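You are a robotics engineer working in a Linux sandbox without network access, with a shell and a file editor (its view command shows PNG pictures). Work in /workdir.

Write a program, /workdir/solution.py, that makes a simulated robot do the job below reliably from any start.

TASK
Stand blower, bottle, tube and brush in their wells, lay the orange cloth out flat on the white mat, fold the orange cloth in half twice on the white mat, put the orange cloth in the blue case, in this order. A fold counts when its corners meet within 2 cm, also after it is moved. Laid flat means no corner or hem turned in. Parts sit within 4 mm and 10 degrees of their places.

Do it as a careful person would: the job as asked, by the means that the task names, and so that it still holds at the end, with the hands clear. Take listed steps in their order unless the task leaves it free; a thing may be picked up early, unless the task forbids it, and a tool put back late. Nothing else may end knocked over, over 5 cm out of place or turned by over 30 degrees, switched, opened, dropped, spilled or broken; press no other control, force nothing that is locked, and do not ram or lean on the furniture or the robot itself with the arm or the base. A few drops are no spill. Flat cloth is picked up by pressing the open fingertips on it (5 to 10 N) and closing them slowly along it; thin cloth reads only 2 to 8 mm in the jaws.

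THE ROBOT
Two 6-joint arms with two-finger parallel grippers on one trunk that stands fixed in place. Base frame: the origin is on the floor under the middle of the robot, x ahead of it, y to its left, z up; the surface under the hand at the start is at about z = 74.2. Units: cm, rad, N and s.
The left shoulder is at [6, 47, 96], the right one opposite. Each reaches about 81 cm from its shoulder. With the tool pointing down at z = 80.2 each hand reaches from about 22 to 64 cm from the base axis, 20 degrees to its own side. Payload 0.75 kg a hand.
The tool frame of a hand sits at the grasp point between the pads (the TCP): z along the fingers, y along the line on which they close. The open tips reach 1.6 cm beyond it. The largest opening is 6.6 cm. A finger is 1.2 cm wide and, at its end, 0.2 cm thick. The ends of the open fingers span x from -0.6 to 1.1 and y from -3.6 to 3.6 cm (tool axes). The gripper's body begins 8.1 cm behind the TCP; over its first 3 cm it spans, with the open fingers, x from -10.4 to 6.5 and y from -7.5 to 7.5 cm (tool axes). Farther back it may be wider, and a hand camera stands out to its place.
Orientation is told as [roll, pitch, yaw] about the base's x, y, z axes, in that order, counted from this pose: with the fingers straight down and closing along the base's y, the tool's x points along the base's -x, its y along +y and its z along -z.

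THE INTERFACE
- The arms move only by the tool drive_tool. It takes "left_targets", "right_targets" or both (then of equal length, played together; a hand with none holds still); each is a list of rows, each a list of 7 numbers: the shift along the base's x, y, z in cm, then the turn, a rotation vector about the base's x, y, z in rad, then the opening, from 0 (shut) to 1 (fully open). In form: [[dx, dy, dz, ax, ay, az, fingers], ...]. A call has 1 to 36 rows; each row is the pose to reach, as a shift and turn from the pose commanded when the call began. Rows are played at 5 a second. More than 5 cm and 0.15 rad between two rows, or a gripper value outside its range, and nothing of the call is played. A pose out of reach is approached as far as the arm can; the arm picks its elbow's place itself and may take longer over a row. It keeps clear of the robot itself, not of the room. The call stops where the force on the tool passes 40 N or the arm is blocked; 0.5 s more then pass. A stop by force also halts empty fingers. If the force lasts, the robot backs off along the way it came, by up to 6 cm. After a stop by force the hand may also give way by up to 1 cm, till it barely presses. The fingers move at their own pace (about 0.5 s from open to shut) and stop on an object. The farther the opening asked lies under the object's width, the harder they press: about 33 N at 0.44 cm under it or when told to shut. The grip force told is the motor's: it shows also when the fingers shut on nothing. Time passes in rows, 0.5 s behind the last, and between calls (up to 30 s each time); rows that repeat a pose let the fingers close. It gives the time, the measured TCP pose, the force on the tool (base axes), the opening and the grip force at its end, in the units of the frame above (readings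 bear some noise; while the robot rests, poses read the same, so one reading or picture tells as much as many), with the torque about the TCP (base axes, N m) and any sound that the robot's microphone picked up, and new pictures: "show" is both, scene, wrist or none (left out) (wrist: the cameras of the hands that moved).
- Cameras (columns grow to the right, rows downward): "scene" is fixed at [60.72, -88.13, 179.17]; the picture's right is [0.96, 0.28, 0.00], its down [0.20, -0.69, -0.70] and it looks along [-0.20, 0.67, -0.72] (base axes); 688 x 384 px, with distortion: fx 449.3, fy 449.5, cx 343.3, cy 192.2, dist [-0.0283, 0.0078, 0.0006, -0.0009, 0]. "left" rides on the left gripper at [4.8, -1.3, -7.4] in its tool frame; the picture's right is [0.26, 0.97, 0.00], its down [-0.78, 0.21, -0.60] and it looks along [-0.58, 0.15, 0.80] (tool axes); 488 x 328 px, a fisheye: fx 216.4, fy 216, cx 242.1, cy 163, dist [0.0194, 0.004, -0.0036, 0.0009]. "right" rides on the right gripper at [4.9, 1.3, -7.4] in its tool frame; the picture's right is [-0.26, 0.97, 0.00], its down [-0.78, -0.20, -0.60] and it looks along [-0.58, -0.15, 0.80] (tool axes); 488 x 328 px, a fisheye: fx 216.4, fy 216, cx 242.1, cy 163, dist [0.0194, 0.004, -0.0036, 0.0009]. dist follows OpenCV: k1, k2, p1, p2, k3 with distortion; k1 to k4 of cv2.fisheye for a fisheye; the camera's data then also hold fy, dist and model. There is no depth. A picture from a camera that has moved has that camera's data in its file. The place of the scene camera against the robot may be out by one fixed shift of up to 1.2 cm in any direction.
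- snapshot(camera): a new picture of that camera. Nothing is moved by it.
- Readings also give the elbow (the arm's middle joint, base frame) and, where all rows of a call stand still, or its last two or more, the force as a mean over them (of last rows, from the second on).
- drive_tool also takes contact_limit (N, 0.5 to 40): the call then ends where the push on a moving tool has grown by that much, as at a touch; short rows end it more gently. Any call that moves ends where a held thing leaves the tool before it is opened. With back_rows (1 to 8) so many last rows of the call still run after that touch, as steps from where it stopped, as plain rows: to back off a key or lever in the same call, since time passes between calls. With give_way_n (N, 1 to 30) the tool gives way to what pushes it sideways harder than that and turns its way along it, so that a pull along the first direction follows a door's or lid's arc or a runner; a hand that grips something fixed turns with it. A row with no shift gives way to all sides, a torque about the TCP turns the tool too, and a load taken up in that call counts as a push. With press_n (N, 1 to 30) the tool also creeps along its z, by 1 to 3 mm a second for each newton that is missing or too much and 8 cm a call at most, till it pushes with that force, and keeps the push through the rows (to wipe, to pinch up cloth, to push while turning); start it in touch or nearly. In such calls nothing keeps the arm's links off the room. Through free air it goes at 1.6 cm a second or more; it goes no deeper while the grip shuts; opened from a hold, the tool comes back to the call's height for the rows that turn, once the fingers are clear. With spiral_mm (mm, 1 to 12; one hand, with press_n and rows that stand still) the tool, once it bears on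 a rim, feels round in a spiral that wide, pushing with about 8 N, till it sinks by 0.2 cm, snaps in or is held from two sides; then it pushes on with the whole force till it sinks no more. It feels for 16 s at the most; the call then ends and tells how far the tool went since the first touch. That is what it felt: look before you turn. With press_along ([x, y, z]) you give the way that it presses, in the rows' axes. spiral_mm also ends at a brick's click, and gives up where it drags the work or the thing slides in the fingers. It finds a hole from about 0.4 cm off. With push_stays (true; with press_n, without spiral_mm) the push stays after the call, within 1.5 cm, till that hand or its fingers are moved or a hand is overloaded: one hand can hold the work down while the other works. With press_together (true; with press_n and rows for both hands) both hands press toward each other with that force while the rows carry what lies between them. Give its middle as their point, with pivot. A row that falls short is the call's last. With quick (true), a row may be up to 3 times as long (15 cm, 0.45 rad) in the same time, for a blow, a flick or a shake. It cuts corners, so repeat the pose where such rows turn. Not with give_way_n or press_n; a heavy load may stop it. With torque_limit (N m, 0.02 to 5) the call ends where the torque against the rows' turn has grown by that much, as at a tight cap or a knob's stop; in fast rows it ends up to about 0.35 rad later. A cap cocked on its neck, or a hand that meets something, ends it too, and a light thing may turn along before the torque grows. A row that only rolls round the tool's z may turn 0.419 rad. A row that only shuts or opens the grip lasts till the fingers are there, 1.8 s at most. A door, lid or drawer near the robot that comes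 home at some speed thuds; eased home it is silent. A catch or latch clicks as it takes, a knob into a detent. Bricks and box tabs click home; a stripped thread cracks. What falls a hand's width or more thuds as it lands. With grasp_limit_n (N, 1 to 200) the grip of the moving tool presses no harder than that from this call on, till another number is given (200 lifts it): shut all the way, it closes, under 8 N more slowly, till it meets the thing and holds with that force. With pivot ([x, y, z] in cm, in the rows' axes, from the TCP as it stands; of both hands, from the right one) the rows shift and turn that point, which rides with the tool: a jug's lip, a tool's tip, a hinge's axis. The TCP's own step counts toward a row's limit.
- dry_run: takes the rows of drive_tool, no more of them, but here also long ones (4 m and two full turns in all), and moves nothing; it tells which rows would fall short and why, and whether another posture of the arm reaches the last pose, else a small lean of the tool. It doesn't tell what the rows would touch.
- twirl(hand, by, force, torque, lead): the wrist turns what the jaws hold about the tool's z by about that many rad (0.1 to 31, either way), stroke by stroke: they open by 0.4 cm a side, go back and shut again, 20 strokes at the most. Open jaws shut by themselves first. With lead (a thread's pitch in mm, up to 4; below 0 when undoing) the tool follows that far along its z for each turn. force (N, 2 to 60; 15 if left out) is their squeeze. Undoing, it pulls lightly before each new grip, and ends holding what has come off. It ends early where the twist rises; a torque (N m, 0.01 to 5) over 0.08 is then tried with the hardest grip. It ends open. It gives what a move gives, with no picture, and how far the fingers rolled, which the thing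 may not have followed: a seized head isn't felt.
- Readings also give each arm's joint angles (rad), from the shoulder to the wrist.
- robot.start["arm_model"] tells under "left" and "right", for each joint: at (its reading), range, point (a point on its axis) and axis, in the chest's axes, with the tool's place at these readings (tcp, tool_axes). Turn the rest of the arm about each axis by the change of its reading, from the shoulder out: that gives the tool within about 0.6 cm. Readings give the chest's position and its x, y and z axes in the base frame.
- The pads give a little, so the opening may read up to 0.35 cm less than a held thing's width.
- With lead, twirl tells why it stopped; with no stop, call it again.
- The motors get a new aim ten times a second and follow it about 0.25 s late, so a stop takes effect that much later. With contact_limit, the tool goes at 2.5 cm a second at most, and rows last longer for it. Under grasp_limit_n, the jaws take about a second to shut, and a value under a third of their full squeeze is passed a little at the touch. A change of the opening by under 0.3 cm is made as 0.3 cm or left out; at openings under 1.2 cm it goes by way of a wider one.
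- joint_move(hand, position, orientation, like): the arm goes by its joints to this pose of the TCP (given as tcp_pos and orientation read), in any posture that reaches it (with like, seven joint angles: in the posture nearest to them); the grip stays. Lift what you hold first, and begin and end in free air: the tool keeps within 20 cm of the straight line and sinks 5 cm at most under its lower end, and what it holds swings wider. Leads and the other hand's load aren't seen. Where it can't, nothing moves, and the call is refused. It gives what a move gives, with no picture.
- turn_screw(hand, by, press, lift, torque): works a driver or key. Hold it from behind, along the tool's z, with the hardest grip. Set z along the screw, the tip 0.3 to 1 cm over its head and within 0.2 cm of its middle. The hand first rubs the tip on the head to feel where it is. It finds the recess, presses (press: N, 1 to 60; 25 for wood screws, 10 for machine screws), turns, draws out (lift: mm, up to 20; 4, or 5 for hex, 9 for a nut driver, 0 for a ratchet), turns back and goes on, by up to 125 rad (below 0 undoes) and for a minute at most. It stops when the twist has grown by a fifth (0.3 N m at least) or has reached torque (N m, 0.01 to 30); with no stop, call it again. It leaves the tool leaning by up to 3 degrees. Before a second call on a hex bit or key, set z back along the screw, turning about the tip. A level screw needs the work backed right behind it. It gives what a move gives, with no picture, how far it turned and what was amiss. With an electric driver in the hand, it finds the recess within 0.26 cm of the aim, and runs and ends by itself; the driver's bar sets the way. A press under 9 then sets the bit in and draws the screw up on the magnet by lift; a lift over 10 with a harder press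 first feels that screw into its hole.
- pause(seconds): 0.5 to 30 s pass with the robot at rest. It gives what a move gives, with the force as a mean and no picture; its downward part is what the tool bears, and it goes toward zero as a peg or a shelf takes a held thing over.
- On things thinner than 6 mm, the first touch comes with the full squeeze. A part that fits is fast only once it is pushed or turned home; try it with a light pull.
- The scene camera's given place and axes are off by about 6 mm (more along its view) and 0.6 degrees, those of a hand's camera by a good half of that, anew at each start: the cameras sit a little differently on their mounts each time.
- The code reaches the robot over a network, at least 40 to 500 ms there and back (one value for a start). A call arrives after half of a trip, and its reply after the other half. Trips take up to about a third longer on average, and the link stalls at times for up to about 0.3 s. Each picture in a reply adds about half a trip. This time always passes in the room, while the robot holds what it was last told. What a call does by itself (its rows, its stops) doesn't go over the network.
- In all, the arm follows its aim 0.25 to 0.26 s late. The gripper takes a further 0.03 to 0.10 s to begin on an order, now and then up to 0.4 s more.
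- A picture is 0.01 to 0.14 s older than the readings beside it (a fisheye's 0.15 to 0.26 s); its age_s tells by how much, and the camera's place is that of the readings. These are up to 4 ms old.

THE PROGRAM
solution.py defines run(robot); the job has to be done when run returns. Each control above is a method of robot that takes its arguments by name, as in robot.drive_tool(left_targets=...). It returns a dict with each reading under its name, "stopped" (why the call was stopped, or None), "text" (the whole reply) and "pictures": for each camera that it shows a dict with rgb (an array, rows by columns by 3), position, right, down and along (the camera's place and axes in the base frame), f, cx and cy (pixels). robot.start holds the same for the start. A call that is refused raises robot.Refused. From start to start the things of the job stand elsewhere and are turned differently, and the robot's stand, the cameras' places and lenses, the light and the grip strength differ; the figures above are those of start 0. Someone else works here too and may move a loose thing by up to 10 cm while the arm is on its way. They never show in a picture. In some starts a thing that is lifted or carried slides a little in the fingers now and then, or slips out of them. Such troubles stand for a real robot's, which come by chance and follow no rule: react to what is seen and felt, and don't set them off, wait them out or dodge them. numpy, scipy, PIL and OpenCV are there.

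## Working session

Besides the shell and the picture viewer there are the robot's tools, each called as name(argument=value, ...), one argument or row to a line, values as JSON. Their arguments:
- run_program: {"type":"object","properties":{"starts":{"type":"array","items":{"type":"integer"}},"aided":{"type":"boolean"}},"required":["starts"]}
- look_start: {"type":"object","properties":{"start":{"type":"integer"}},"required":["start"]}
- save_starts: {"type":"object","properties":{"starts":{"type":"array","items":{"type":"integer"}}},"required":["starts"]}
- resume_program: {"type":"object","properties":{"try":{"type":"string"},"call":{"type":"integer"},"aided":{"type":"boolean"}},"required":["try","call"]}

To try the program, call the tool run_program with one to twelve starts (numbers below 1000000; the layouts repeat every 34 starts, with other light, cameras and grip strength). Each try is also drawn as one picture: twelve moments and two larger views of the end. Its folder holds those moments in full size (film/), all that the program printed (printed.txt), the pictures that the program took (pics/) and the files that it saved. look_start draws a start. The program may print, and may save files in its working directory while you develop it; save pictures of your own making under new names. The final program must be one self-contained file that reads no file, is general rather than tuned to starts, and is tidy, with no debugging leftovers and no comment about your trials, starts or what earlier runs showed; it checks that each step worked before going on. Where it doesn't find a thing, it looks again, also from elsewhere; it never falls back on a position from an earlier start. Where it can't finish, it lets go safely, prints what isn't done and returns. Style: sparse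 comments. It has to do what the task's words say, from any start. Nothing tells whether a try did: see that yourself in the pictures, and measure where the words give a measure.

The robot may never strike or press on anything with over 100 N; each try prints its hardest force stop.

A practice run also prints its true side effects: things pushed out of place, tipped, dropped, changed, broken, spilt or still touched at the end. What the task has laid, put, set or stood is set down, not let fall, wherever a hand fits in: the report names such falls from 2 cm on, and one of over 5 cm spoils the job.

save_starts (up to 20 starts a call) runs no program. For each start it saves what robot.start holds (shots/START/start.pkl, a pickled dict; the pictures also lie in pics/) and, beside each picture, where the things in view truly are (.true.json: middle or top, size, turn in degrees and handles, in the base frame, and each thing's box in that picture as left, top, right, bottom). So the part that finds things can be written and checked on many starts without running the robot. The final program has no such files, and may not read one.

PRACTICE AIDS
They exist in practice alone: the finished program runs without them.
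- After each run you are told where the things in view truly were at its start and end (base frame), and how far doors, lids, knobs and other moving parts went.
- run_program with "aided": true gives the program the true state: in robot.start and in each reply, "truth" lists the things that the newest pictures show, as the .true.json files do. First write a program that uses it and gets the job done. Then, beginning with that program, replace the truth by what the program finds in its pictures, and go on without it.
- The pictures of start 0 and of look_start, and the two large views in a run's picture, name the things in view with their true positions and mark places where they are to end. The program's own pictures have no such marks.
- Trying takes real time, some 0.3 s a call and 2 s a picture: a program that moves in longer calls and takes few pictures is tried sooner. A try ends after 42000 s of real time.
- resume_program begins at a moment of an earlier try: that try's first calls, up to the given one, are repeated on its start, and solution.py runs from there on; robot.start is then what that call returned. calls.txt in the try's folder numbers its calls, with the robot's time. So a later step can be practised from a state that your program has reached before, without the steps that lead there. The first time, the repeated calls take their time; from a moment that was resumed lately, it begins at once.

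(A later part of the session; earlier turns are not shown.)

View /workdir/v/a.png

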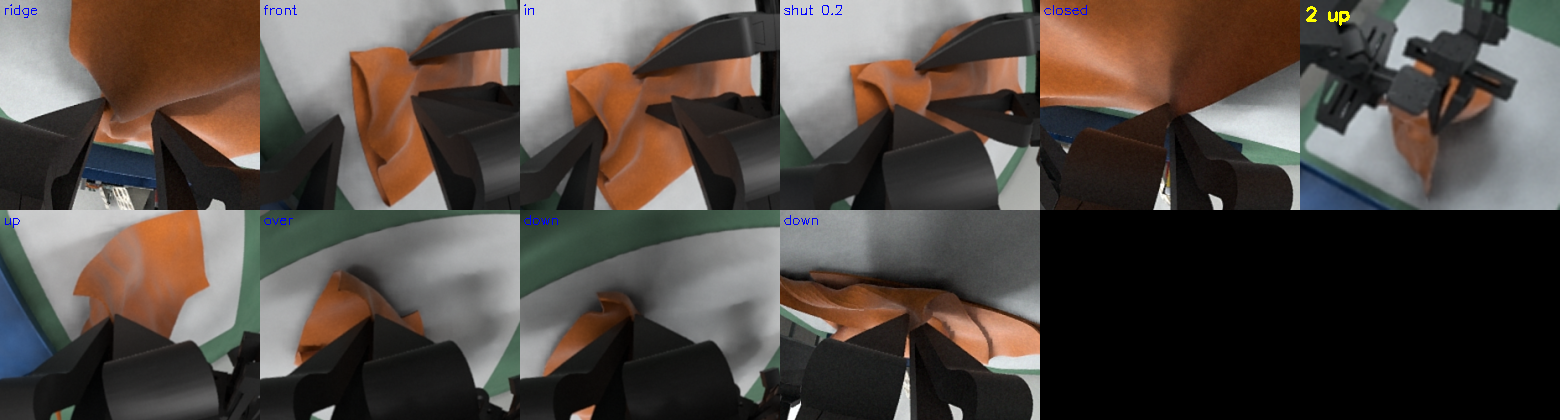

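```bash
cd /workdir && python3 - <<'E'
s=open('e49.py').read()
a=s.index("    w0,stop="); b=s.index("    def pose(y,z,s")
new='''    cw=V.get('cw',3.6); g=Grip(fr-V.get('ci',1.6)*u+V.get('cy',1.8)*v,bearing(u),cw,lean=-.7*v); assert c.can_take(A,g)
    c.hover({A:g}); c.pinch({A:g},5,200); say('pinched'); home=at_height(A.tip,MAT_Z); lift=V.get('lift',4.5)
    c.go(A,(g.pose[0]+lift*UP-.8*u,g.pose[1]),step=1); say('lifted')
    tilt=V.get('tilt',.8); R0=B.hand(nr,bearing(v),tilt*v)[1]; x0=(A.tip-nr)@u; d=V.get('d',2.3); z0=V.get('z0',.3); x1=V.get('x1',2.3)
    def at(x,y,z,roll,w=6.6): return finger_pose(nr+x*u+y*v+z*UP,rot(-roll*R0[:,2])@R0,-1,w)
    c.go(B,at(x0,-5,10,.8),at(x0,-2,3,.8),grip=1.); c.go(B,at(x0,-.5,1,.8),step=1); wide(c,'front',B)
    c.go(B,at(x0,d,z0,.8),step=.8); wide(c,'in',B); say('in')
    glide(c,{B:[at(x0-4,d,z0,0)]},step=.7); wide(c,'rolled',B); c.go(A,(g.pose[0]+V.get('low',2)*UP+.5*u,g.pose[1]),step=1); say('rolled')
    for x in (6,4,x1): glide(c,{B:[at(x,d,z0,0)]},step=.6); wide(c,f'trace {x}',B); say('trace')
    c.follow({B:[at(x1,d,z0+1.2*s,0,6.6*(1-s)) for s in np.linspace(0,1,9)[1:]]},{B:0.},rest=2,grasp_limit_n=200); c.call('pause',seconds=.5); say('shut'); wide(c,f'shut {B.opening}',B)
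    P={A:home,B:at_height(B.tip,MAT_Z)}; P[B]=P[B]+V.get('slack',.3)*u
'''
s=s[:a]+new+s[b:]
s=s.replace("lay((0,7,.2),(0,15.5,.5),rest=3)","lay((-1,7,.2),(-2.5,17,.5),rest=3)").replace("x=(goal-o[[0,3]].mean(0))@u","x=np.clip((goal-o[[0,3]].mean(0))@u,-2,2)")
open('e50.py','w').write(s)
E
cat > t9.py <<'E'
from t5 import *
A,B=c.arms; u,v=np.eye(3)[:2]; nr=np.array([31.8,-10,MAT_Z]); fr=nr+14.6*u
g=Grip(fr-1.6*u+1.8*v,0,3.6,lean=-.7*v); print(c.can_take(A,g)); PA=(g.pose[0]+4.5*UP-.8*u,g.pose[1]); x0=12.2
R0=B.hand(nr,np.pi/2,.8*v)[1]
def at2(x,y,z,roll,w=6.6): return finger_pose(nr+x*u+y*v+z*UP,rot(-roll*R0[:,2])@R0,-1,w)
for a in ((x0,-2,3,.8),(x0,-.5,1,.8),(x0,2.3,.3,.8),(x0-2,2.3,.3,.4),(x0-4,2.3,.3,0),(2.3,2.3,.3,0),(2.3,2.3,1.5,0,0)):
    p=at2(*a); print(a,p[1][:,1],round(arms_gap({A:PA,B:p}),1),round(c.room(p),1),round(hand_gap(p,6.6,c.case.spheres()),1),round(hand_gap(p,6.6,c.obstacles()),1),B.inverse(*p))
E
./build.sh e50.py; python3 t9.py
```

```text
True
(12.2, -2, 3, 0.8) [-0.72  0.49  0.5 ] 3.0 3.1 0.8 0.7 [ 0.54  0.64  1.78  1.23  0.74 -1.36]
(12.2, -0.5, 1, 0.8) [-0.72  0.49  0.5 ] 2.0 1.1 -0.3 -0.6 [ 0.57  0.71  1.74  1.28  0.72 -1.39]
(12.2, 2.3, 0.3, 0.8) [-0.72  0.49  0.5 ] 0.3 0.4 0.0 -0.7 [ 0.62  0.76  1.66  1.27  0.69 -1.33]
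(10.2, 2.3, 0.3, 0.4) [-0.39  0.64  0.66] 0.5 1.2 -0.2 -0.0 [ 0.64  0.74  1.68  1.29  0.68 -0.93]
(8.2, 2.3, 0.3, 0) [0.   0.7  0.72] 0.9 2.7 0.3 -1.1 [ 0.65  0.72  1.71  1.31  0.67 -0.55]
(2.3, 2.3, 0.3, 0) [0.   0.7  0.72] 5.4 2.7 0.3 4.4 [ 0.74  0.63  1.92  1.54  0.6  -0.74]
(2.3, 2.3, 1.5, 0, 0) [0.   0.7  0.72] 6.9 1.6 -1.6 4.4 [ 0.7   0.64  1.97  1.6   0.63 -0.86]
```

```bash
cd /workdir && ls && wc -l src/* && cat build.sh && cat dev.py
```

```text
both.py
brief.sh
build.sh
cal1.pkl
cal1.py
cal13.pkl
cal2.py
cam0.py
chain.py
cloth.py
dev.py
e1.py
e10.py
e11.py
e12.py
e13.py
e14.py
e15.py
e16.py
e17.py
e18.py
e19.py
e2.py
e20.py
e21.py
e22.py
e23.py
e24.py
e25.py
e26.py
e27.py
e28.py
e29.py
e3.py
e30.py
e31.py
e32.py
e33.py
e34.py
e35.py
e36.py
e37.py
e38.py
e39.py
e4.py
e40.py
e41.py
e42.py
e43.py
e44.py
e45.py
e46.py
e47.py
e48.py
e49.py
e5.py
e50.py
e6.py
e7.py
e8.py
e9.py
full.py
kin0.py
lib.py
many.py
multi.py
notes.py
pics
queue.json
runs
shots
show.sh
solution.py
src
src_bak1
src_bak2
src_bak3
src_bak4
src_bak5
src_bak6
src_bak7
src_bak8
start0
t.py
t2.py
t3.py
t4.py
t5.py
t6.py
t7.py
t8.py
t9.py
v
      0 src/__pycache__
    654 src/a_core.py
     90 src/b_survey.py
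    217 src/c_things.py
    487 src/d_items.py
    128 src/e_outline.py
    413 src/f_cloth.py
    147 src/g_fold.py
     65 src/h_job.py
     15 src/z_run.py
   2216 totalwc: src/__pycache__: Is a directory
```

```bash
cd /workdir && cat src/a_core.py
```

```text
"""Packs a cleaning kit: four items into their wells, then a cloth, spread and folded twice, into the case."""
import contextlib
import copy
import itertools

import cv2
import numpy as np
from scipy import ndimage, optimize
from scipy.spatial.transform import Rotation

TABLE_Z, MAT_Z = 74.0, 74.2
MAT_HALF = 19.5
NEAR_EDGE, FAR_WALL, SIDE_WALL = -23.5, 31.5, 61.5  # the table's bounds, from the middle of the mat
STAND_X, STAND_Z = 18.0, 83.4  # the front edge of the plate that carries the arms
UP = np.array([0.0, 0.0, 1.0])
TOOL_DOWN = np.diag([-1.0, 1.0, -1.0])
JOINTS = [0, 1, 3, 4, 5, 6]
FULL_OPEN = 6.6
HAND_LENGTH, EASY_REACH = 21.6, 57.5
TIP = np.array([0.26, 0.0, 1.6])


class Trouble(Exception):
    """A step that cannot be done."""


class OutOfReach(Trouble):
    pass


# ---------------------------------------------------------------- geometry

def rot(vector):
    return cv2.Rodrigues(np.asarray(vector, float))[0]


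def rotvec(matrix):
    return Rotation.from_matrix(matrix).as_rotvec()


def orthonormal(matrix):
    u, _, v = np.linalg.svd(np.asarray(matrix, float))
    return u @ v


def norm(v):
    return np.linalg.norm(v, axis=-1)


def unit(v):
    v = np.asarray(v, float)
    return v / (norm(v)[..., None] + 1e-12)


def at_height(xy, z):
    xy = np.asarray(xy, float)
    return np.concatenate([xy[..., :2], np.broadcast_to(z, xy.shape[:-1])[..., None]], -1)


def heading(angle):
    return np.array([np.cos(angle), np.sin(angle), 0.0])


def bearing(v):
    return np.arctan2(v[1], v[0])


def cross(a, b):
    return a[..., 0] * b[..., 1] - a[..., 1] * b[..., 0]


def wrap(angle, period=2 * np.pi):
    return (angle + period / 2) % period - period / 2


def attitude(yaw, tilt=0.0, roll=0.0):
    """Fingers down, swung by tilt towards the bearing yaw, then rolled about their own axis."""
    return rot(UP * yaw) @ rot([0, -tilt, 0]) @ rot(UP * roll) @ TOOL_DOWN


def sample(image, uv):
    uv = np.asarray(uv, np.float32)
    flat = uv.reshape(-1, 1, 2) if uv.ndim != 3 else uv
    out = cv2.remap(image, flat, None, cv2.INTER_LINEAR, borderValue=(np.nan,) * 4)
    return out.reshape(uv.shape[:-1] + image.shape[2:])


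def peak(profile, score=None):
    """Sub-sample place and height of each row's maximum."""
    score = np.nan_to_num(profile if score is None else score)
    rows = np.arange(len(profile))
    j = np.clip(score.argmax(1), 1, profile.shape[1] - 2)
    a, b, c = (np.nan_to_num(profile[rows, j + k]) for k in (-1, 0, 1))
    shift = np.clip(0.5 * (a - c) / np.minimum(a - 2 * b + c, -1e-6), -1, 1)
    return j + shift, np.where((b >= a) & (b >= c), score[rows, j], 0)


# ---------------------------------------------------------------- cameras

BLACK, WHITE, GREEN, TEAL, YELLOW, ORANGE, RED, BLUE = range(8)
# each colour as it is lit plainly, with a sheen, and in shade
PALETTE = np.array([[(32, 32, 32)] * 3, [(130, 130, 130)] * 3, [(82, 116, 95), (82, 116, 95), (40, 58, 46)],
                    [(35, 105, 102), (110, 152, 150), (32, 58, 56)], [(137, 115, 29), (190, 172, 100), (70, 58, 18)],
                    [(165, 88, 38), (190, 125, 85), (80, 42, 18)], [(100, 38, 32), (150, 90, 84), (55, 24, 21)],
                    [(70, 105, 155), (110, 135, 170), (25, 45, 75)]], np.float32)


def tint(rgb):
    level = rgb.mean(-1, keepdims=True)
    return np.concatenate([(rgb - level) / (3 * level + 12), 0.08 * np.log(np.clip(level, 32, 130))], -1)


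def likeness(rgb):
    """How much each pixel is of each colour of the palette."""
    tints = tint(PALETTE).reshape(-1, 4)
    score = (tint(rgb) @ tints.T - 0.5 * norm(tints) ** 2) / 0.03**2
    score = np.exp(score.reshape(rgb.shape[:-1] + PALETTE.shape[:2]).max(-1) - score.max(-1, keepdims=True))
    return score / score.sum(-1, keepdims=True)


class View:
    """A picture with the pose of its camera."""

    def __init__(self, picture):
        self.rgb = picture["rgb"]
        self.p = np.array(picture["position"], float)
        self.R = orthonormal(np.array([picture["right"], picture["down"], picture["along"]]).T)
        self.f = np.array([picture["f"], picture.get("fy", picture["f"])])
        self.c = np.array([picture["cx"], picture["cy"]])
        self.dist = np.r_[picture.get("dist", []), np.zeros(5)]
        self.fisheye = picture.get("model") == "fisheye"
        self.white = np.ones(3)
        self.hidden = None

    def placed(self, p, R):
        view = copy.copy(self)
        view.p, view.R = p, R
        return view

    def project(self, points):
        X = (np.asarray(points, float) - self.p) @ self.R
        k = self.dist
        if self.fisheye:
            r = np.hypot(X[..., 0], X[..., 1]) + 1e-9
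            t = np.minimum(np.arctan2(r, X[..., 2]), 1.6)
            bent = t * (1 + t**2 * (k[0] + t**2 * (k[1] + t**2 * (k[2] + t**2 * k[3]))))
            return X[..., :2] * (bent / r)[..., None] * self.f + self.c
        depth = np.maximum(X[..., 2], 1.0)
        x, y = np.clip(X[..., 0] / depth, -2, 2), np.clip(X[..., 1] / depth, -2, 2)
        r2 = x * x + y * y
        s = 1 + r2 * (k[0] + r2 * (k[1] + r2 * k[4]))
        return np.stack([x * s + 2 * k[2] * x * y + k[3] * (r2 + 2 * x * x),
                         y * s + k[2] * (r2 + 2 * y * y) + 2 * k[3] * x * y], -1) * self.f + self.c

    def rays(self, uv):
        m = (np.asarray(uv, float) - self.c) / self.f
        k = self.dist
        if self.fisheye:
            t = r = norm(m) + 1e-9
            for _ in range(5):
                t = r / (1 + t**2 * (k[0] + t**2 * (k[1] + t**2 * (k[2] + t**2 * k[3]))))
            return np.concatenate([m * (np.sin(t) / r)[..., None], np.cos(t)[..., None]], -1) @ self.R.T
        x, y = m[..., 0], m[..., 1]
        for _ in range(5):
            r2 = x * x + y * y
            s = 1 + r2 * (k[0] + r2 * (k[1] + r2 * k[4]))
            x, y = ((m[..., 0] - 2 * k[2] * x * y - k[3] * (r2 + 2 * x * x)) / s,
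                    (m[..., 1] - k[2] * (r2 + 2 * y * y) - 2 * k[3] * x * y) / s)
        return unit(np.stack([x, y, np.ones_like(x)], -1)) @ self.R.T

    def on_plane(self, uv, z):
        ray = self.rays(uv)
        return self.p + ray * ((z - self.p[2]) / np.minimum(ray[..., 2], -1e-3))[..., None]

    def colours(self, blur=0.7):
        rgb = cv2.GaussianBlur(self.rgb.astype(np.float32), (0, 0), blur) / self.white.astype(np.float32)
        if self.hidden is not None:
            rgb[self.hidden] = np.nan
        return rgb

    def across(self, points, tangents, reach):
        """Pixel strips that cross an outline from its left to its right."""
        uv = self.project(points)
        t = unit(self.project(points + 0.02 * unit(tangents)) - uv)
        normal = np.c_[-t[:, 1], t[:, 0]]
        steps = np.arange(-reach, reach + 0.1, 0.5)
        return uv, normal, steps, uv[:, None] + normal[:, None] * steps[None, :, None]

    def edges(self, points, outward, colours, reach):
        """Looks near these points for where their colours end; gives which were found, the pixels and normals."""
        uv, normal, steps, strips = self.across(points, np.cross(outward, points - self.p), reach + 4)
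        rgb = sample(self.colours(0.5), strips)
        change = norm(rgb[:, 10:-6] - rgb[:, 6:-10])
        ends = (change > 7) & (change >= ndimage.maximum_filter1d(change, 3))
        if colours is not None:
            inner, outer = rgb[:, 4:-12] + 4, rgb[:, 12:-4] + 4
            brighter = np.log(inner.mean(-1) / outer.mean(-1)) * np.where(colours == BLACK, -1, 1)[:, None]
            richer = ((tint(inner) - tint(outer))[..., :3] * unit(tint(PALETTE[colours, :1])[..., :3])).sum(-1)
            ends &= np.where(colours[:, None] <= WHITE, brighter > 0.12, richer > 0.02)
        j, height = peak(change, np.where(ends, np.sqrt(change) * (1 - 0.05 * np.abs(steps[8:-8])), 0))
        return height > 0, uv + normal * (steps[8] + 0.5 * j)[:, None], normal


def greenness(rgb):
    return (rgb[..., 1] - rgb[..., 0]) / (rgb.sum(-1) + 20)


class Grid:
    """A top view of a level plane; rows run along x and columns along y."""

    def __init__(self, centre, half, step):
        half = np.broadcast_to(half, 2)
        self.step = step
        self.origin = np.asarray(centre[:2], float) - half
        self.shape = tuple(int(round(2 * h / step)) + 1 for h in half)
        self.xy = self.origin + step * np.stack(np.indices(self.shape), -1)

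    def draw(self, view, image, z):
        return sample(image, view.project(at_height(self.xy, z)))

    def cell(self, xy):
        return (np.asarray(xy)[..., :2] - self.origin) / self.step


# ---------------------------------------------------------------- the mat as a landmark

class Mat:
    def __init__(self, centre, yaw):
        self.centre, self.yaw = at_height(centre, MAT_Z), yaw
        self.R = rot(UP * yaw)
        along = np.arange(-17, 17.1)
        sides = [heading(yaw + k * np.pi / 2) for k in range(4)]
        self.edge = np.vstack([self.centre + MAT_HALF * n + np.outer(along, np.cross(n, UP)) for n in sides])
        self.tangent = np.repeat([np.cross(n, UP) for n in sides], len(along), 0)

    def point(self, x, y, z=0.0):
        return self.centre + self.R @ np.array([x, y, z], float)

    def local(self, points):
        return (at_height(points, MAT_Z) - self.centre) @ self.R[:, :2]

    def ground(self, points):
        return np.where(np.abs(self.local(points)).max(-1) < MAT_HALF, MAT_Z, TABLE_Z)

    def on_table(self, points, margin=0.0):
        x, y = np.moveaxis(self.local(points), -1, 0)
        return (x > NEAR_EDGE + margin) & (x < FAR_WALL - margin) & (np.abs(y) < SIDE_WALL - margin)

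    @classmethod
    def find(cls, views):
        """The best match of a white square in a green surround, or None."""
        grid = Grid((48, 0), (50, 60), 0.5)
        evidence = np.zeros((2,) + grid.shape, np.float32)
        for view in views:
            top = np.nan_to_num(grid.draw(view, view.colours(), MAT_Z))
            green = (greenness(top) > 0.075) & (top[..., 1] > top[..., 2])
            white = ~green & (top.min(-1) > 0.7 * top.max(-1)) & (top.min(-1) > 0.62 * np.percentile(top.min(-1), 95))
            evidence += np.array([white, green]) * (1.0 if view.fisheye else 2.0)
        offsets = Grid((0, 0), 30, 0.5).xy
        best = (0.0, None, None)
        for yaw in np.radians(np.arange(-44, 46, 2)):
            reach = np.abs(offsets @ rot(UP * yaw)[:2, :2]).max(-1)
            inner = ((reach > MAT_HALF - 4) & (reach < MAT_HALF)).astype(np.float32)
            outer = ((reach > MAT_HALF) & (reach < MAT_HALF + 3)).astype(np.float32)
            sums = [cv2.filter2D(evidence[0] - evidence[1], -1, k / k.sum(), borderType=cv2.BORDER_CONSTANT)
                    for k in (inner, -outer)]
            score = np.minimum(sums[0], -sums[1]) + 0.5 * (sums[0] - sums[1])
            i = np.unravel_index(score.argmax(), score.shape)
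            if score[i] > best[0]:
                best = (score[i], grid.xy[i], yaw)
        return cls(best[1], best[2]) if best[0] > 0.5 else None

    def edges_in(self, view, reach):
        """Edge points of the mat, the pixels where they show, and the edge normals there."""
        uv, normal, steps, strips = view.across(self.edge, self.tangent, reach + 4)
        rgb = sample(view.colours(), strips)
        red, green = rgb[..., 0], greenness(rgb)
        fits = ((green[:, :-12] - green[:, 12:] > 0.05) & (green[:, :-12] > 0.07) & (np.abs(green[:, 12:]) < 0.07)
                & (red[:, 12:] > 1.5 * red[:, :-12]) & (red[:, :-12] > 15) & (rgb[:, :-12, 1] > rgb[:, :-12, 2]))
        rise = red[:, 8:-4] - red[:, 4:-8]
        j, height = peak(rise, np.where(fits, rise, 0))
        found = height > 8
        return self.edge[found], (uv + normal * (steps[6] + 0.5 * j)[:, None])[found], normal[found]

    def white_in(self, view):
        inside = self.centre + 0.85 * (self.edge - self.centre)
        rgb = sample(view.rgb.astype(np.float32), view.project(inside))
        rgb = rgb[(rgb.min(-1) > 70) & (rgb.min(-1) > 0.7 * rgb.max(-1)) & (rgb.max(-1) < 250)]
        return rgb / rgb.mean(-1, keepdims=True)


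def finger_outline():
    """Points and tangents on the outline of the open fingertips, in tool axes."""
    runs = (([-0.22, 3.33, 1.59], [0.74, 3.33, 1.59], np.linspace(0.25, 0.75, 6), -1),
            ([-0.22, 3.33, 1.59], [-0.574, 3.425, 0.59], np.linspace(0.3, 3, 10), 1),
            ([0.74, 3.586, 1.59], [0.947, 4.005, 0.59], np.linspace(0.3, 2.5, 10), -1))
    points, tangents = [], []
    for side in (-1, 1):
        for a, b, steps, sense in runs:
            a, b = np.multiply(a, [1, side, 1]), np.multiply(b, [1, side, 1])
            points += [a + (b - a) * t for t in steps]
            tangents += [(b - a) * sense * side] * len(steps)
    return np.array(points), np.array(tangents)


# ---------------------------------------------------------------- one arm

class Arm:
    """Kinematics, calibration and motion of one arm. Poses are true TCP poses unless named nominal."""

    # joint zeros, base shift, base tilt, link lengths, camera shift, camera turn, tool shift
    PRIOR = np.r_[0.04, 0.015, 0.015, [0.04] * 3, 2.0, 2.0, 0.6, [0.01] * 2, [0.2] * 2, [0.5] * 3, [0.006] * 3, [0.05] * 3]
    FRICTION = np.array([2.0, 19.5, 5.5, 2.0, 3.5, 1.0]) / 1000

    def __init__(self, rig, name):
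        self.rig, self.name = rig, name
        self.side = 1 if name == "left" else -1
        start = rig.reading
        model = start["arm_model"][name]
        chest, axes = np.array(start["chest position"]), orthonormal(np.array(start["chest axes"]).T)
        self.q0 = np.array(model["at"])[JOINTS]
        self.limits = np.array(model["range"])[JOINTS]
        self.points = chest + np.array(model["point"])[JOINTS] @ axes.T
        self.axes = unit(np.array(model["axis"])[JOINTS]) @ axes.T
        self.p0, self.R0 = chest + axes @ model["tcp"], axes @ orthonormal(np.array(model["tool_axes"]).T)
        self.shoulder = self.points[1]
        self.errors = np.zeros(len(self.PRIOR))
        self.play = np.zeros(6)
        self.grip = 1.0
        self.white = np.ones(3)
        self.hidden = None
        self.mount = None
        self.sightings = []
        self.finger_edges = None

    # -- model

    @property
    def q(self):
        return np.array(self.rig.reading[self.name + "_joint angles"])[JOINTS]

    @property
    def opening(self):
        return self.rig.reading[self.name + "_opening"]

    @property
    def pose(self):
        return self.forward(self.q)[:2]

    @property
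    def tip(self):
        p, R = self.pose
        return p + R @ TIP

    @property
    def closing(self):
        return bearing(self.pose[1][:, 1])

    @property
    def slope(self):
        return self.pose[1][2, 1]

    @property
    def force(self):
        return np.array(self.rig.reading[self.name + "_contact_force"])

    def forward(self, q, errors=None):
        """TCP, tool axes, and the points and axes of the joints."""
        e = self.errors if errors is None else errors
< truncated lines 370-375 >
...       t = t + R @ unit(self.points[i] - self.points[i - 1]) * e[9 + i]
            points[i], axes[i] = R @ self.points[i] + t, R @ self.axes[i]
            R = R @ rot(self.axes[i] * (q[i] + e[i] - self.q0[i]))
            t = points[i] - R @ self.points[i]
        return R @ (self.p0 + self.R0 @ e[19:22]) + t, R @ self.R0, points, axes

    def nominal(self, q):
        return self.forward(q, np.zeros_like(self.errors))[:2]

    def inverse(self, p, R, q=None, slack=False):
        """Joint readings for a pose, well inside the joints' ranges, or None; with slack, near enough will do."""
        if q is None:
            yaw = bearing(p - 20 * R[:, 2] - self.shoulder)
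            roll = rotvec(attitude(yaw).T @ R)[2]
            q = np.array([-self.side * yaw, 0.3, 1.3, 0, 1.2, roll * np.sign(self.axes[5] @ self.R0[:, 2])])
        low, high = self.limits[:, 0] + 0.08, self.limits[:, 1] - 0.08
        low[2] = 0.3 if slack else 0.45
        for _ in range(25):
            now, turn, points, axes = self.forward(q)
            miss = np.r_[p - now, 20 * rotvec(R @ turn.T)]
            if np.abs(miss).max() < 0.005:
                return q
            J = np.vstack([np.cross(axes, now - points).T, 20 * axes.T])
            step = np.linalg.solve(J.T @ J + 0.05 * np.eye(6), J.T @ miss)
            q = np.clip(q + step * min(1, 0.5 / np.abs(step).max()), low, high)
        return q if slack and np.abs(miss).max() < 1.5 else None

    def leaning(self, tip, closing, leans):
        """The first of these leans (level vectors, rad) that leaves the arm an easy reach, else the best."""
        tilts = norm(leans)[:, None]
        along = unit(leans) * np.sin(tilts) - UP * np.cos(tilts)
        wrist = tip - HAND_LENGTH * along - self.shoulder - self.errors[6:9]
        reach = norm(wrist) + 0.25 * np.maximum(0.0, -wrist[:, 2])
        best = np.argmin(np.maximum(reach, EASY_REACH))
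        z = along[best]
        y = unit(np.cross(z, heading(closing + np.pi / 2)))
        R = np.array([np.cross(y, z), y, z]).T
        return (tip - R @ TIP, R), reach[best]

    def hand(self, tip, closing, lean=np.zeros(3)):
        """A pose with the fingertips at tip and tool y along the bearing closing, leaning out as far as the reach needs."""
        outward = heading(bearing(tip - self.shoulder))
        return self.leaning(tip, closing, lean + np.outer(np.linspace(0, 1.3, 200), outward))[0]

    def radial_hand(self, tip):
        return self.hand(tip, bearing(tip - self.shoulder) + np.pi / 2)

    def level_hand(self, tip, closing, lean=np.zeros(3)):
        """As hand, but with both fingertips at one height; None where no such pose reaches."""
        across = heading(closing + np.pi / 2)
        outward = across * np.sign(across @ (tip - self.shoulder))
        pose, reach = self.leaning(tip, closing, np.outer(np.arange(lean @ outward, 0.76, 0.02), outward))
        return pose if reach < EASY_REACH + 0.8 else None

    def reach(self, pose):
        """How far the wrist lies from the shoulder."""
        p, R = pose
        return norm(p + R @ TIP - HAND_LENGTH * R[:, 2] - self.shoulder - self.errors[6:9])

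    def reaches(self, *poses):
        """Whether these poses keep the elbow and the wrist bent."""
        return all(self.reach(pose) < EASY_REACH + 0.8 and (q := self.inverse(*pose)) is not None and q[4] > 0.17 for pose in poses)

    def camera(self, p, R, errors=None):
        e = self.errors if errors is None else errors
        return p + R @ (self.mount[0] + e[13:16]), R @ rot(e[16:19]) @ self.mount[1]

    def view(self, reading):
        view = View(reading["pictures"][self.name])
        view.q = np.array(reading[self.name + "_joint angles"])[JOINTS]
        view.opening = reading[self.name + "_opening"]
        view.white = self.white
        p, R = self.nominal(view.q)
        if self.mount is None:
            self.mount = R.T @ (view.p - p), R.T @ view.R
        view.hidden = self.hidden if view.opening > FULL_OPEN - 0.3 else None
        # the camera's given place is finer than the joint readings
        _, _, points, axes = self.forward(view.q, np.zeros_like(self.errors))
        J = np.vstack([np.cross(axes, view.p - points).T, 20 * axes.T])
        miss = np.r_[view.p - p - R @ self.mount[0], 20 * rotvec(view.R @ (R @ self.mount[1]).T)]
        view.q = view.q + np.linalg.solve(J.T @ J + 25 * np.eye(6), J.T @ miss)
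        return self.corrected(view)

    def corrected(self, view, errors=None):
        tool = self.forward(view.q, errors)[:2]
        view = view.placed(*self.camera(*tool, errors))
        view.tool = tool
        return view

    # -- calibration

    def fit(self, scale):
        def misses(e):
            parts = [e / self.PRIOR * scale]
            for view, (points, pixels, normal) in self.sightings:
                parts.append(0.5 * ((self.corrected(view, e).project(points) - pixels) * normal).sum(1))
            if self.finger_edges:
                view, points, pixels, normal = self.finger_edges
                seen = view.placed(*self.camera(np.zeros(3), np.eye(3), e)).project(points)
                parts.append(0.7 * ((seen - pixels) * normal).sum(1))
            return np.concatenate(parts)

        for _ in range(3):
            r = misses(self.errors)
            J = np.array([misses(self.errors + d) - r for d in np.diag(self.PRIOR * 0.01)]).T / 0.01
            weight = 1 / (1 + (r / scale) ** 2)
            weight[:len(self.PRIOR)] = 1
            self.errors = self.errors - self.PRIOR * np.linalg.solve(J.T * weight @ J, J.T * weight @ r)
        return np.median(np.abs(r[len(self.PRIOR):])) * 2

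    def calibrate(self, views, mat):
        """Fits the arm's errors to the mat's edges and the outline of the fingers; gives the miss in pixels."""
        backdrop = np.percentile([view.rgb.mean(-1) for view in views], 80, axis=0).astype(np.float32)
        backdrop = cv2.GaussianBlur(backdrop, (0, 0), 0.7)
        outline, tangents = finger_outline()
        for reach in (45, 25, 12, 5, 3):
            self.sightings = [(view, mat.edges_in(self.corrected(view), reach)) for view in views]
            if reach < 30:
                in_hand = views[0].placed(*self.camera(np.zeros(3), np.eye(3)))
                uv, normal, steps, strips = in_hand.across(outline, tangents, reach + 1)
                grey = sample(backdrop, strips)
                j, height = peak(grey[:, 4:] - grey[:, :-4])
                found = height > 8
                pixels = uv + normal * (steps[2] + 0.5 * j)[:, None]
                self.finger_edges = views[0], outline[found], pixels[found], normal[found]
            miss = self.fit(reach / 10)
        blobs = ndimage.label(backdrop < 0.4 * np.percentile(backdrop, 90))[0]
        rim = np.r_[blobs[-1], blobs[:, 0], blobs[:, -1]]
        self.hidden = ndimage.binary_dilation(ndimage.binary_fill_holes(np.isin(blobs, rim[rim > 0])), iterations=3)
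        whites = np.vstack([mat.white_in(self.corrected(view)) for view in views])
        if len(whites) > 20:
            self.white = np.median(whites, 0)
        return miss if sum(len(s[1][0]) for s in self.sightings) > 150 else np.inf

    # -- motion

    def lead(self, q, play):
        """How far the joints must be told past q to get there against sag and friction."""
        _, _, points, _ = self.forward(q)
        arm = norm((0.45 * points[2] + 0.55 * points[5] - self.shoulder)[:2])
        return q + self.FRICTION * play - np.array([0, 0.0006 * arm, 0, 0, 0, 0])

    def sweep(self, start, end, shares):
        """Poses on the way between two, swung about the shoulder and with the wrist kept off its stop."""
        ends = []
        for p, R in (start, end):
            yaw = bearing(p - self.shoulder)
            R = rot(-UP * yaw) @ R
            lean = unit(np.cross(R[:, 2], UP)) * np.arccos(np.clip(-R[2, 2], -1, 1))
            ends.append(np.r_[yaw, norm((p - self.shoulder)[:2]), p[2], lean, rotvec(rot(-lean) @ R @ TOOL_DOWN)[2]])
        change = ends[1] - ends[0]
        if abs(wrap(change[-1])) < 0.6:
            change[-1] = wrap(change[-1])
        return [(at_height(self.shoulder + x[1] * heading(x[0]), x[2]), rot(UP * x[0]) @ rot(x[3:6]) @ attitude(x[6]))
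                for x in ends[0] + np.outer(shares, change)]

    def passes(self, start, end):
        return self.reaches(*self.sweep(start, end, np.linspace(0.1, 0.9, 9)))

    def rows(self, poses, grips, pace=1):
        """Rows of drive_tool that take the true tool through these poses, with the joints and their play at the end."""
        q, play = self.q, self.play
        p0, R0 = self.nominal(self.lead(q, play))
        rows, last = [], np.zeros(6)
        for (p, R), grip in zip(poses, grips):
            ahead = self.inverse(p, R, q, slack=True)
            if ahead is None:
                raise OutOfReach(f"the {self.name} hand cannot reach {np.round(p)}")
            play = np.clip(play + (ahead - q) / np.maximum(0.15 * self.FRICTION, 0.001), -1, 1)
            q = ahead
            p, R = self.nominal(self.lead(q, play))
            step = np.r_[p - p0, rotvec(R @ R0.T)] - last
            last = last + step / max(1, norm(step[:3]) / (4.9 * pace), norm(step[3:]) / (0.145 * pace))
            rows.append([*map(float, last), float(grip)])
        return rows, q, play


class Rig:
    """The robot: both arms, their cameras and the scene camera."""

    def __init__(self, robot):
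        self.robot = robot
        self.reading = robot.start
        self.left, self.right = Arm(self, "left"), Arm(self, "right")
        self.arms = self.left, self.right
        self.scene_pose = None
        self.scene_white = np.ones(3)

    def call(self, tool, **arguments):
        try:
            reply = getattr(self.robot, tool)(**arguments)
        except self.robot.Refused as refusal:
            raise Trouble(f"{tool} was refused: {refusal}") from refusal
        self.reading = {**self.reading, **reply}
        return reply

    def look(self, arm):
        return arm.view({**self.reading, **self.call("snapshot", camera=arm.name)})

    def scene(self, reply=None):
        view = View((reply or self.call("snapshot", camera="scene"))["pictures"]["scene"])
        view.white = self.scene_white
        return view.placed(*self.scene_pose) if self.scene_pose else view

    def follow(self, paths, grips=None, rest=1, **options):
        """Plays equally long lists of poses, one for each arm; gives the reason for a stop, if any."""
        grips = grips or {}
        paths = {arm: list(path) + [path[-1]] * rest for arm, path in paths.items()}
        count = len(next(iter(paths.values())))
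        openings = {arm: np.r_[np.linspace(arm.grip, grips.get(arm, arm.grip), count - rest + 1)[1:],
                               [grips.get(arm, arm.grip)] * rest] for arm in paths}
        for arm, path in paths.items():
            if count > 36:
                arm.rows(path, openings[arm])
        for part in np.array_split(np.arange(count), -(-count // 36)):
            before = {arm: arm.q for arm in paths}
            plans = {arm: arm.rows([path[i] for i in part], openings[arm][part], 3 if options.get("quick") else 1)
                     for arm, path in paths.items()}
            reply = self.call("drive_tool", **{arm.name + "_targets": plan[0] for arm, plan in plans.items()}, **options)
            for arm, (_, q, play) in plans.items():
                # a joint that has not moved has only taken up play
                taken_up = np.clip(play + (q - arm.q) / arm.FRICTION, -1, 1)
                arm.play = play if reply["stopped"] else np.where(np.abs(arm.q - before[arm]) > 0.005, play, taken_up)
                arm.grip = openings[arm][part[-1]]
            if reply["stopped"]:
                return reply["stopped"]
        return None

    def move(self, routes, grips=None, step=2.5, rest=1, **options):
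        """Sweeps each arm through its list of poses, all in step."""
        def rows_for(arm, leg):
            poses = arm.sweep(*routes[arm][leg:leg + 2], np.linspace(0, 1, 7))
            return 6 * max(max(norm(b[0] - a[0]) / step, norm(rotvec(b[1] @ a[1].T)) / min(0.1, 0.06 * step))
                           for a, b in zip(poses, poses[1:]))

        routes = {arm: [arm.pose] + list(route) for arm, route in routes.items()}
        paths = {arm: [] for arm in routes}
        for leg in range(len(next(iter(routes.values()))) - 1):
            shares = np.linspace(0, 1, int(max(rows_for(arm, leg) for arm in routes)) + 2)[1:]
            for arm, route in routes.items():
                paths[arm] += arm.sweep(*route[leg:leg + 2], shares)
        return self.follow(paths, grips, rest, **options)

    def trace(self, routes, grips=None, step=2.0, rest=1, leans=None, **options):
        """Moves the fingertips through lists of (point, bearing of closing), all in step."""
        nodes, leans = {}, {**dict.fromkeys(routes, np.zeros(3)), **(leans or {})}
        for arm, route in routes.items():
            closing = route[0][1] + wrap(arm.closing - route[0][1])
            nodes[arm] = np.array([[*arm.tip, closing]] + [[*point, angle] for point, angle in route])
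        misfit = {arm: rotvec(arm.pose[1] @ arm.hand(n[0, :3], n[0, 3], leans[arm])[1].T) for arm, n in nodes.items()}
        rows = np.max([np.maximum(norm(np.diff(n[:, :3], axis=0)) / step, np.abs(np.diff(n[:, 3])) / 0.09)
                       for n in nodes.values()], axis=0)
        rows[0] = max(rows[0], max(norm(m) for m in misfit.values()) / 0.08, 1)
        marks = np.r_[0, np.cumsum(rows)]
        times = np.linspace(0, marks[-1], int(marks[-1]) + 2)[1:]
        paths = {arm: [] for arm in routes}
        for arm, n in nodes.items():
            for time in times:
                node = np.array([np.interp(time, marks, column) for column in n.T])
                R = rot(misfit[arm] * max(0, 1 - time / marks[1])) @ arm.hand(node[:3], node[3], leans[arm])[1]
                paths[arm].append((node[:3] - R @ TIP, R))
        return self.follow(paths, grips, rest, **options)

    def go(self, arm, *poses, grip=None, **options):
        return self.move({arm: poses}, None if grip is None else {arm: grip}, **options)

    def lower(self, arm, pose, heights, **options):
        """Comes down towards a pose in stages, each of which corrects what friction left of the last."""
        for height in heights:
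            if self.go(arm, (pose[0] + height * UP, pose[1]), step=0.8, **options):
                return False
        return True

    def fingers(self, grips, rows=2, **options):
        """Sets the openings and leaves the arms as they are."""
        targets = {arm.name + "_targets": [[0.0] * 6 + [float(g)] for g in np.r_[np.linspace(arm.grip, grip, rows + 1)[1:], grip]]
                   for arm, grip in grips.items()}
        for arm, grip in grips.items():
            arm.grip = grip
        return self.call("drive_tool", **targets, **options)
```

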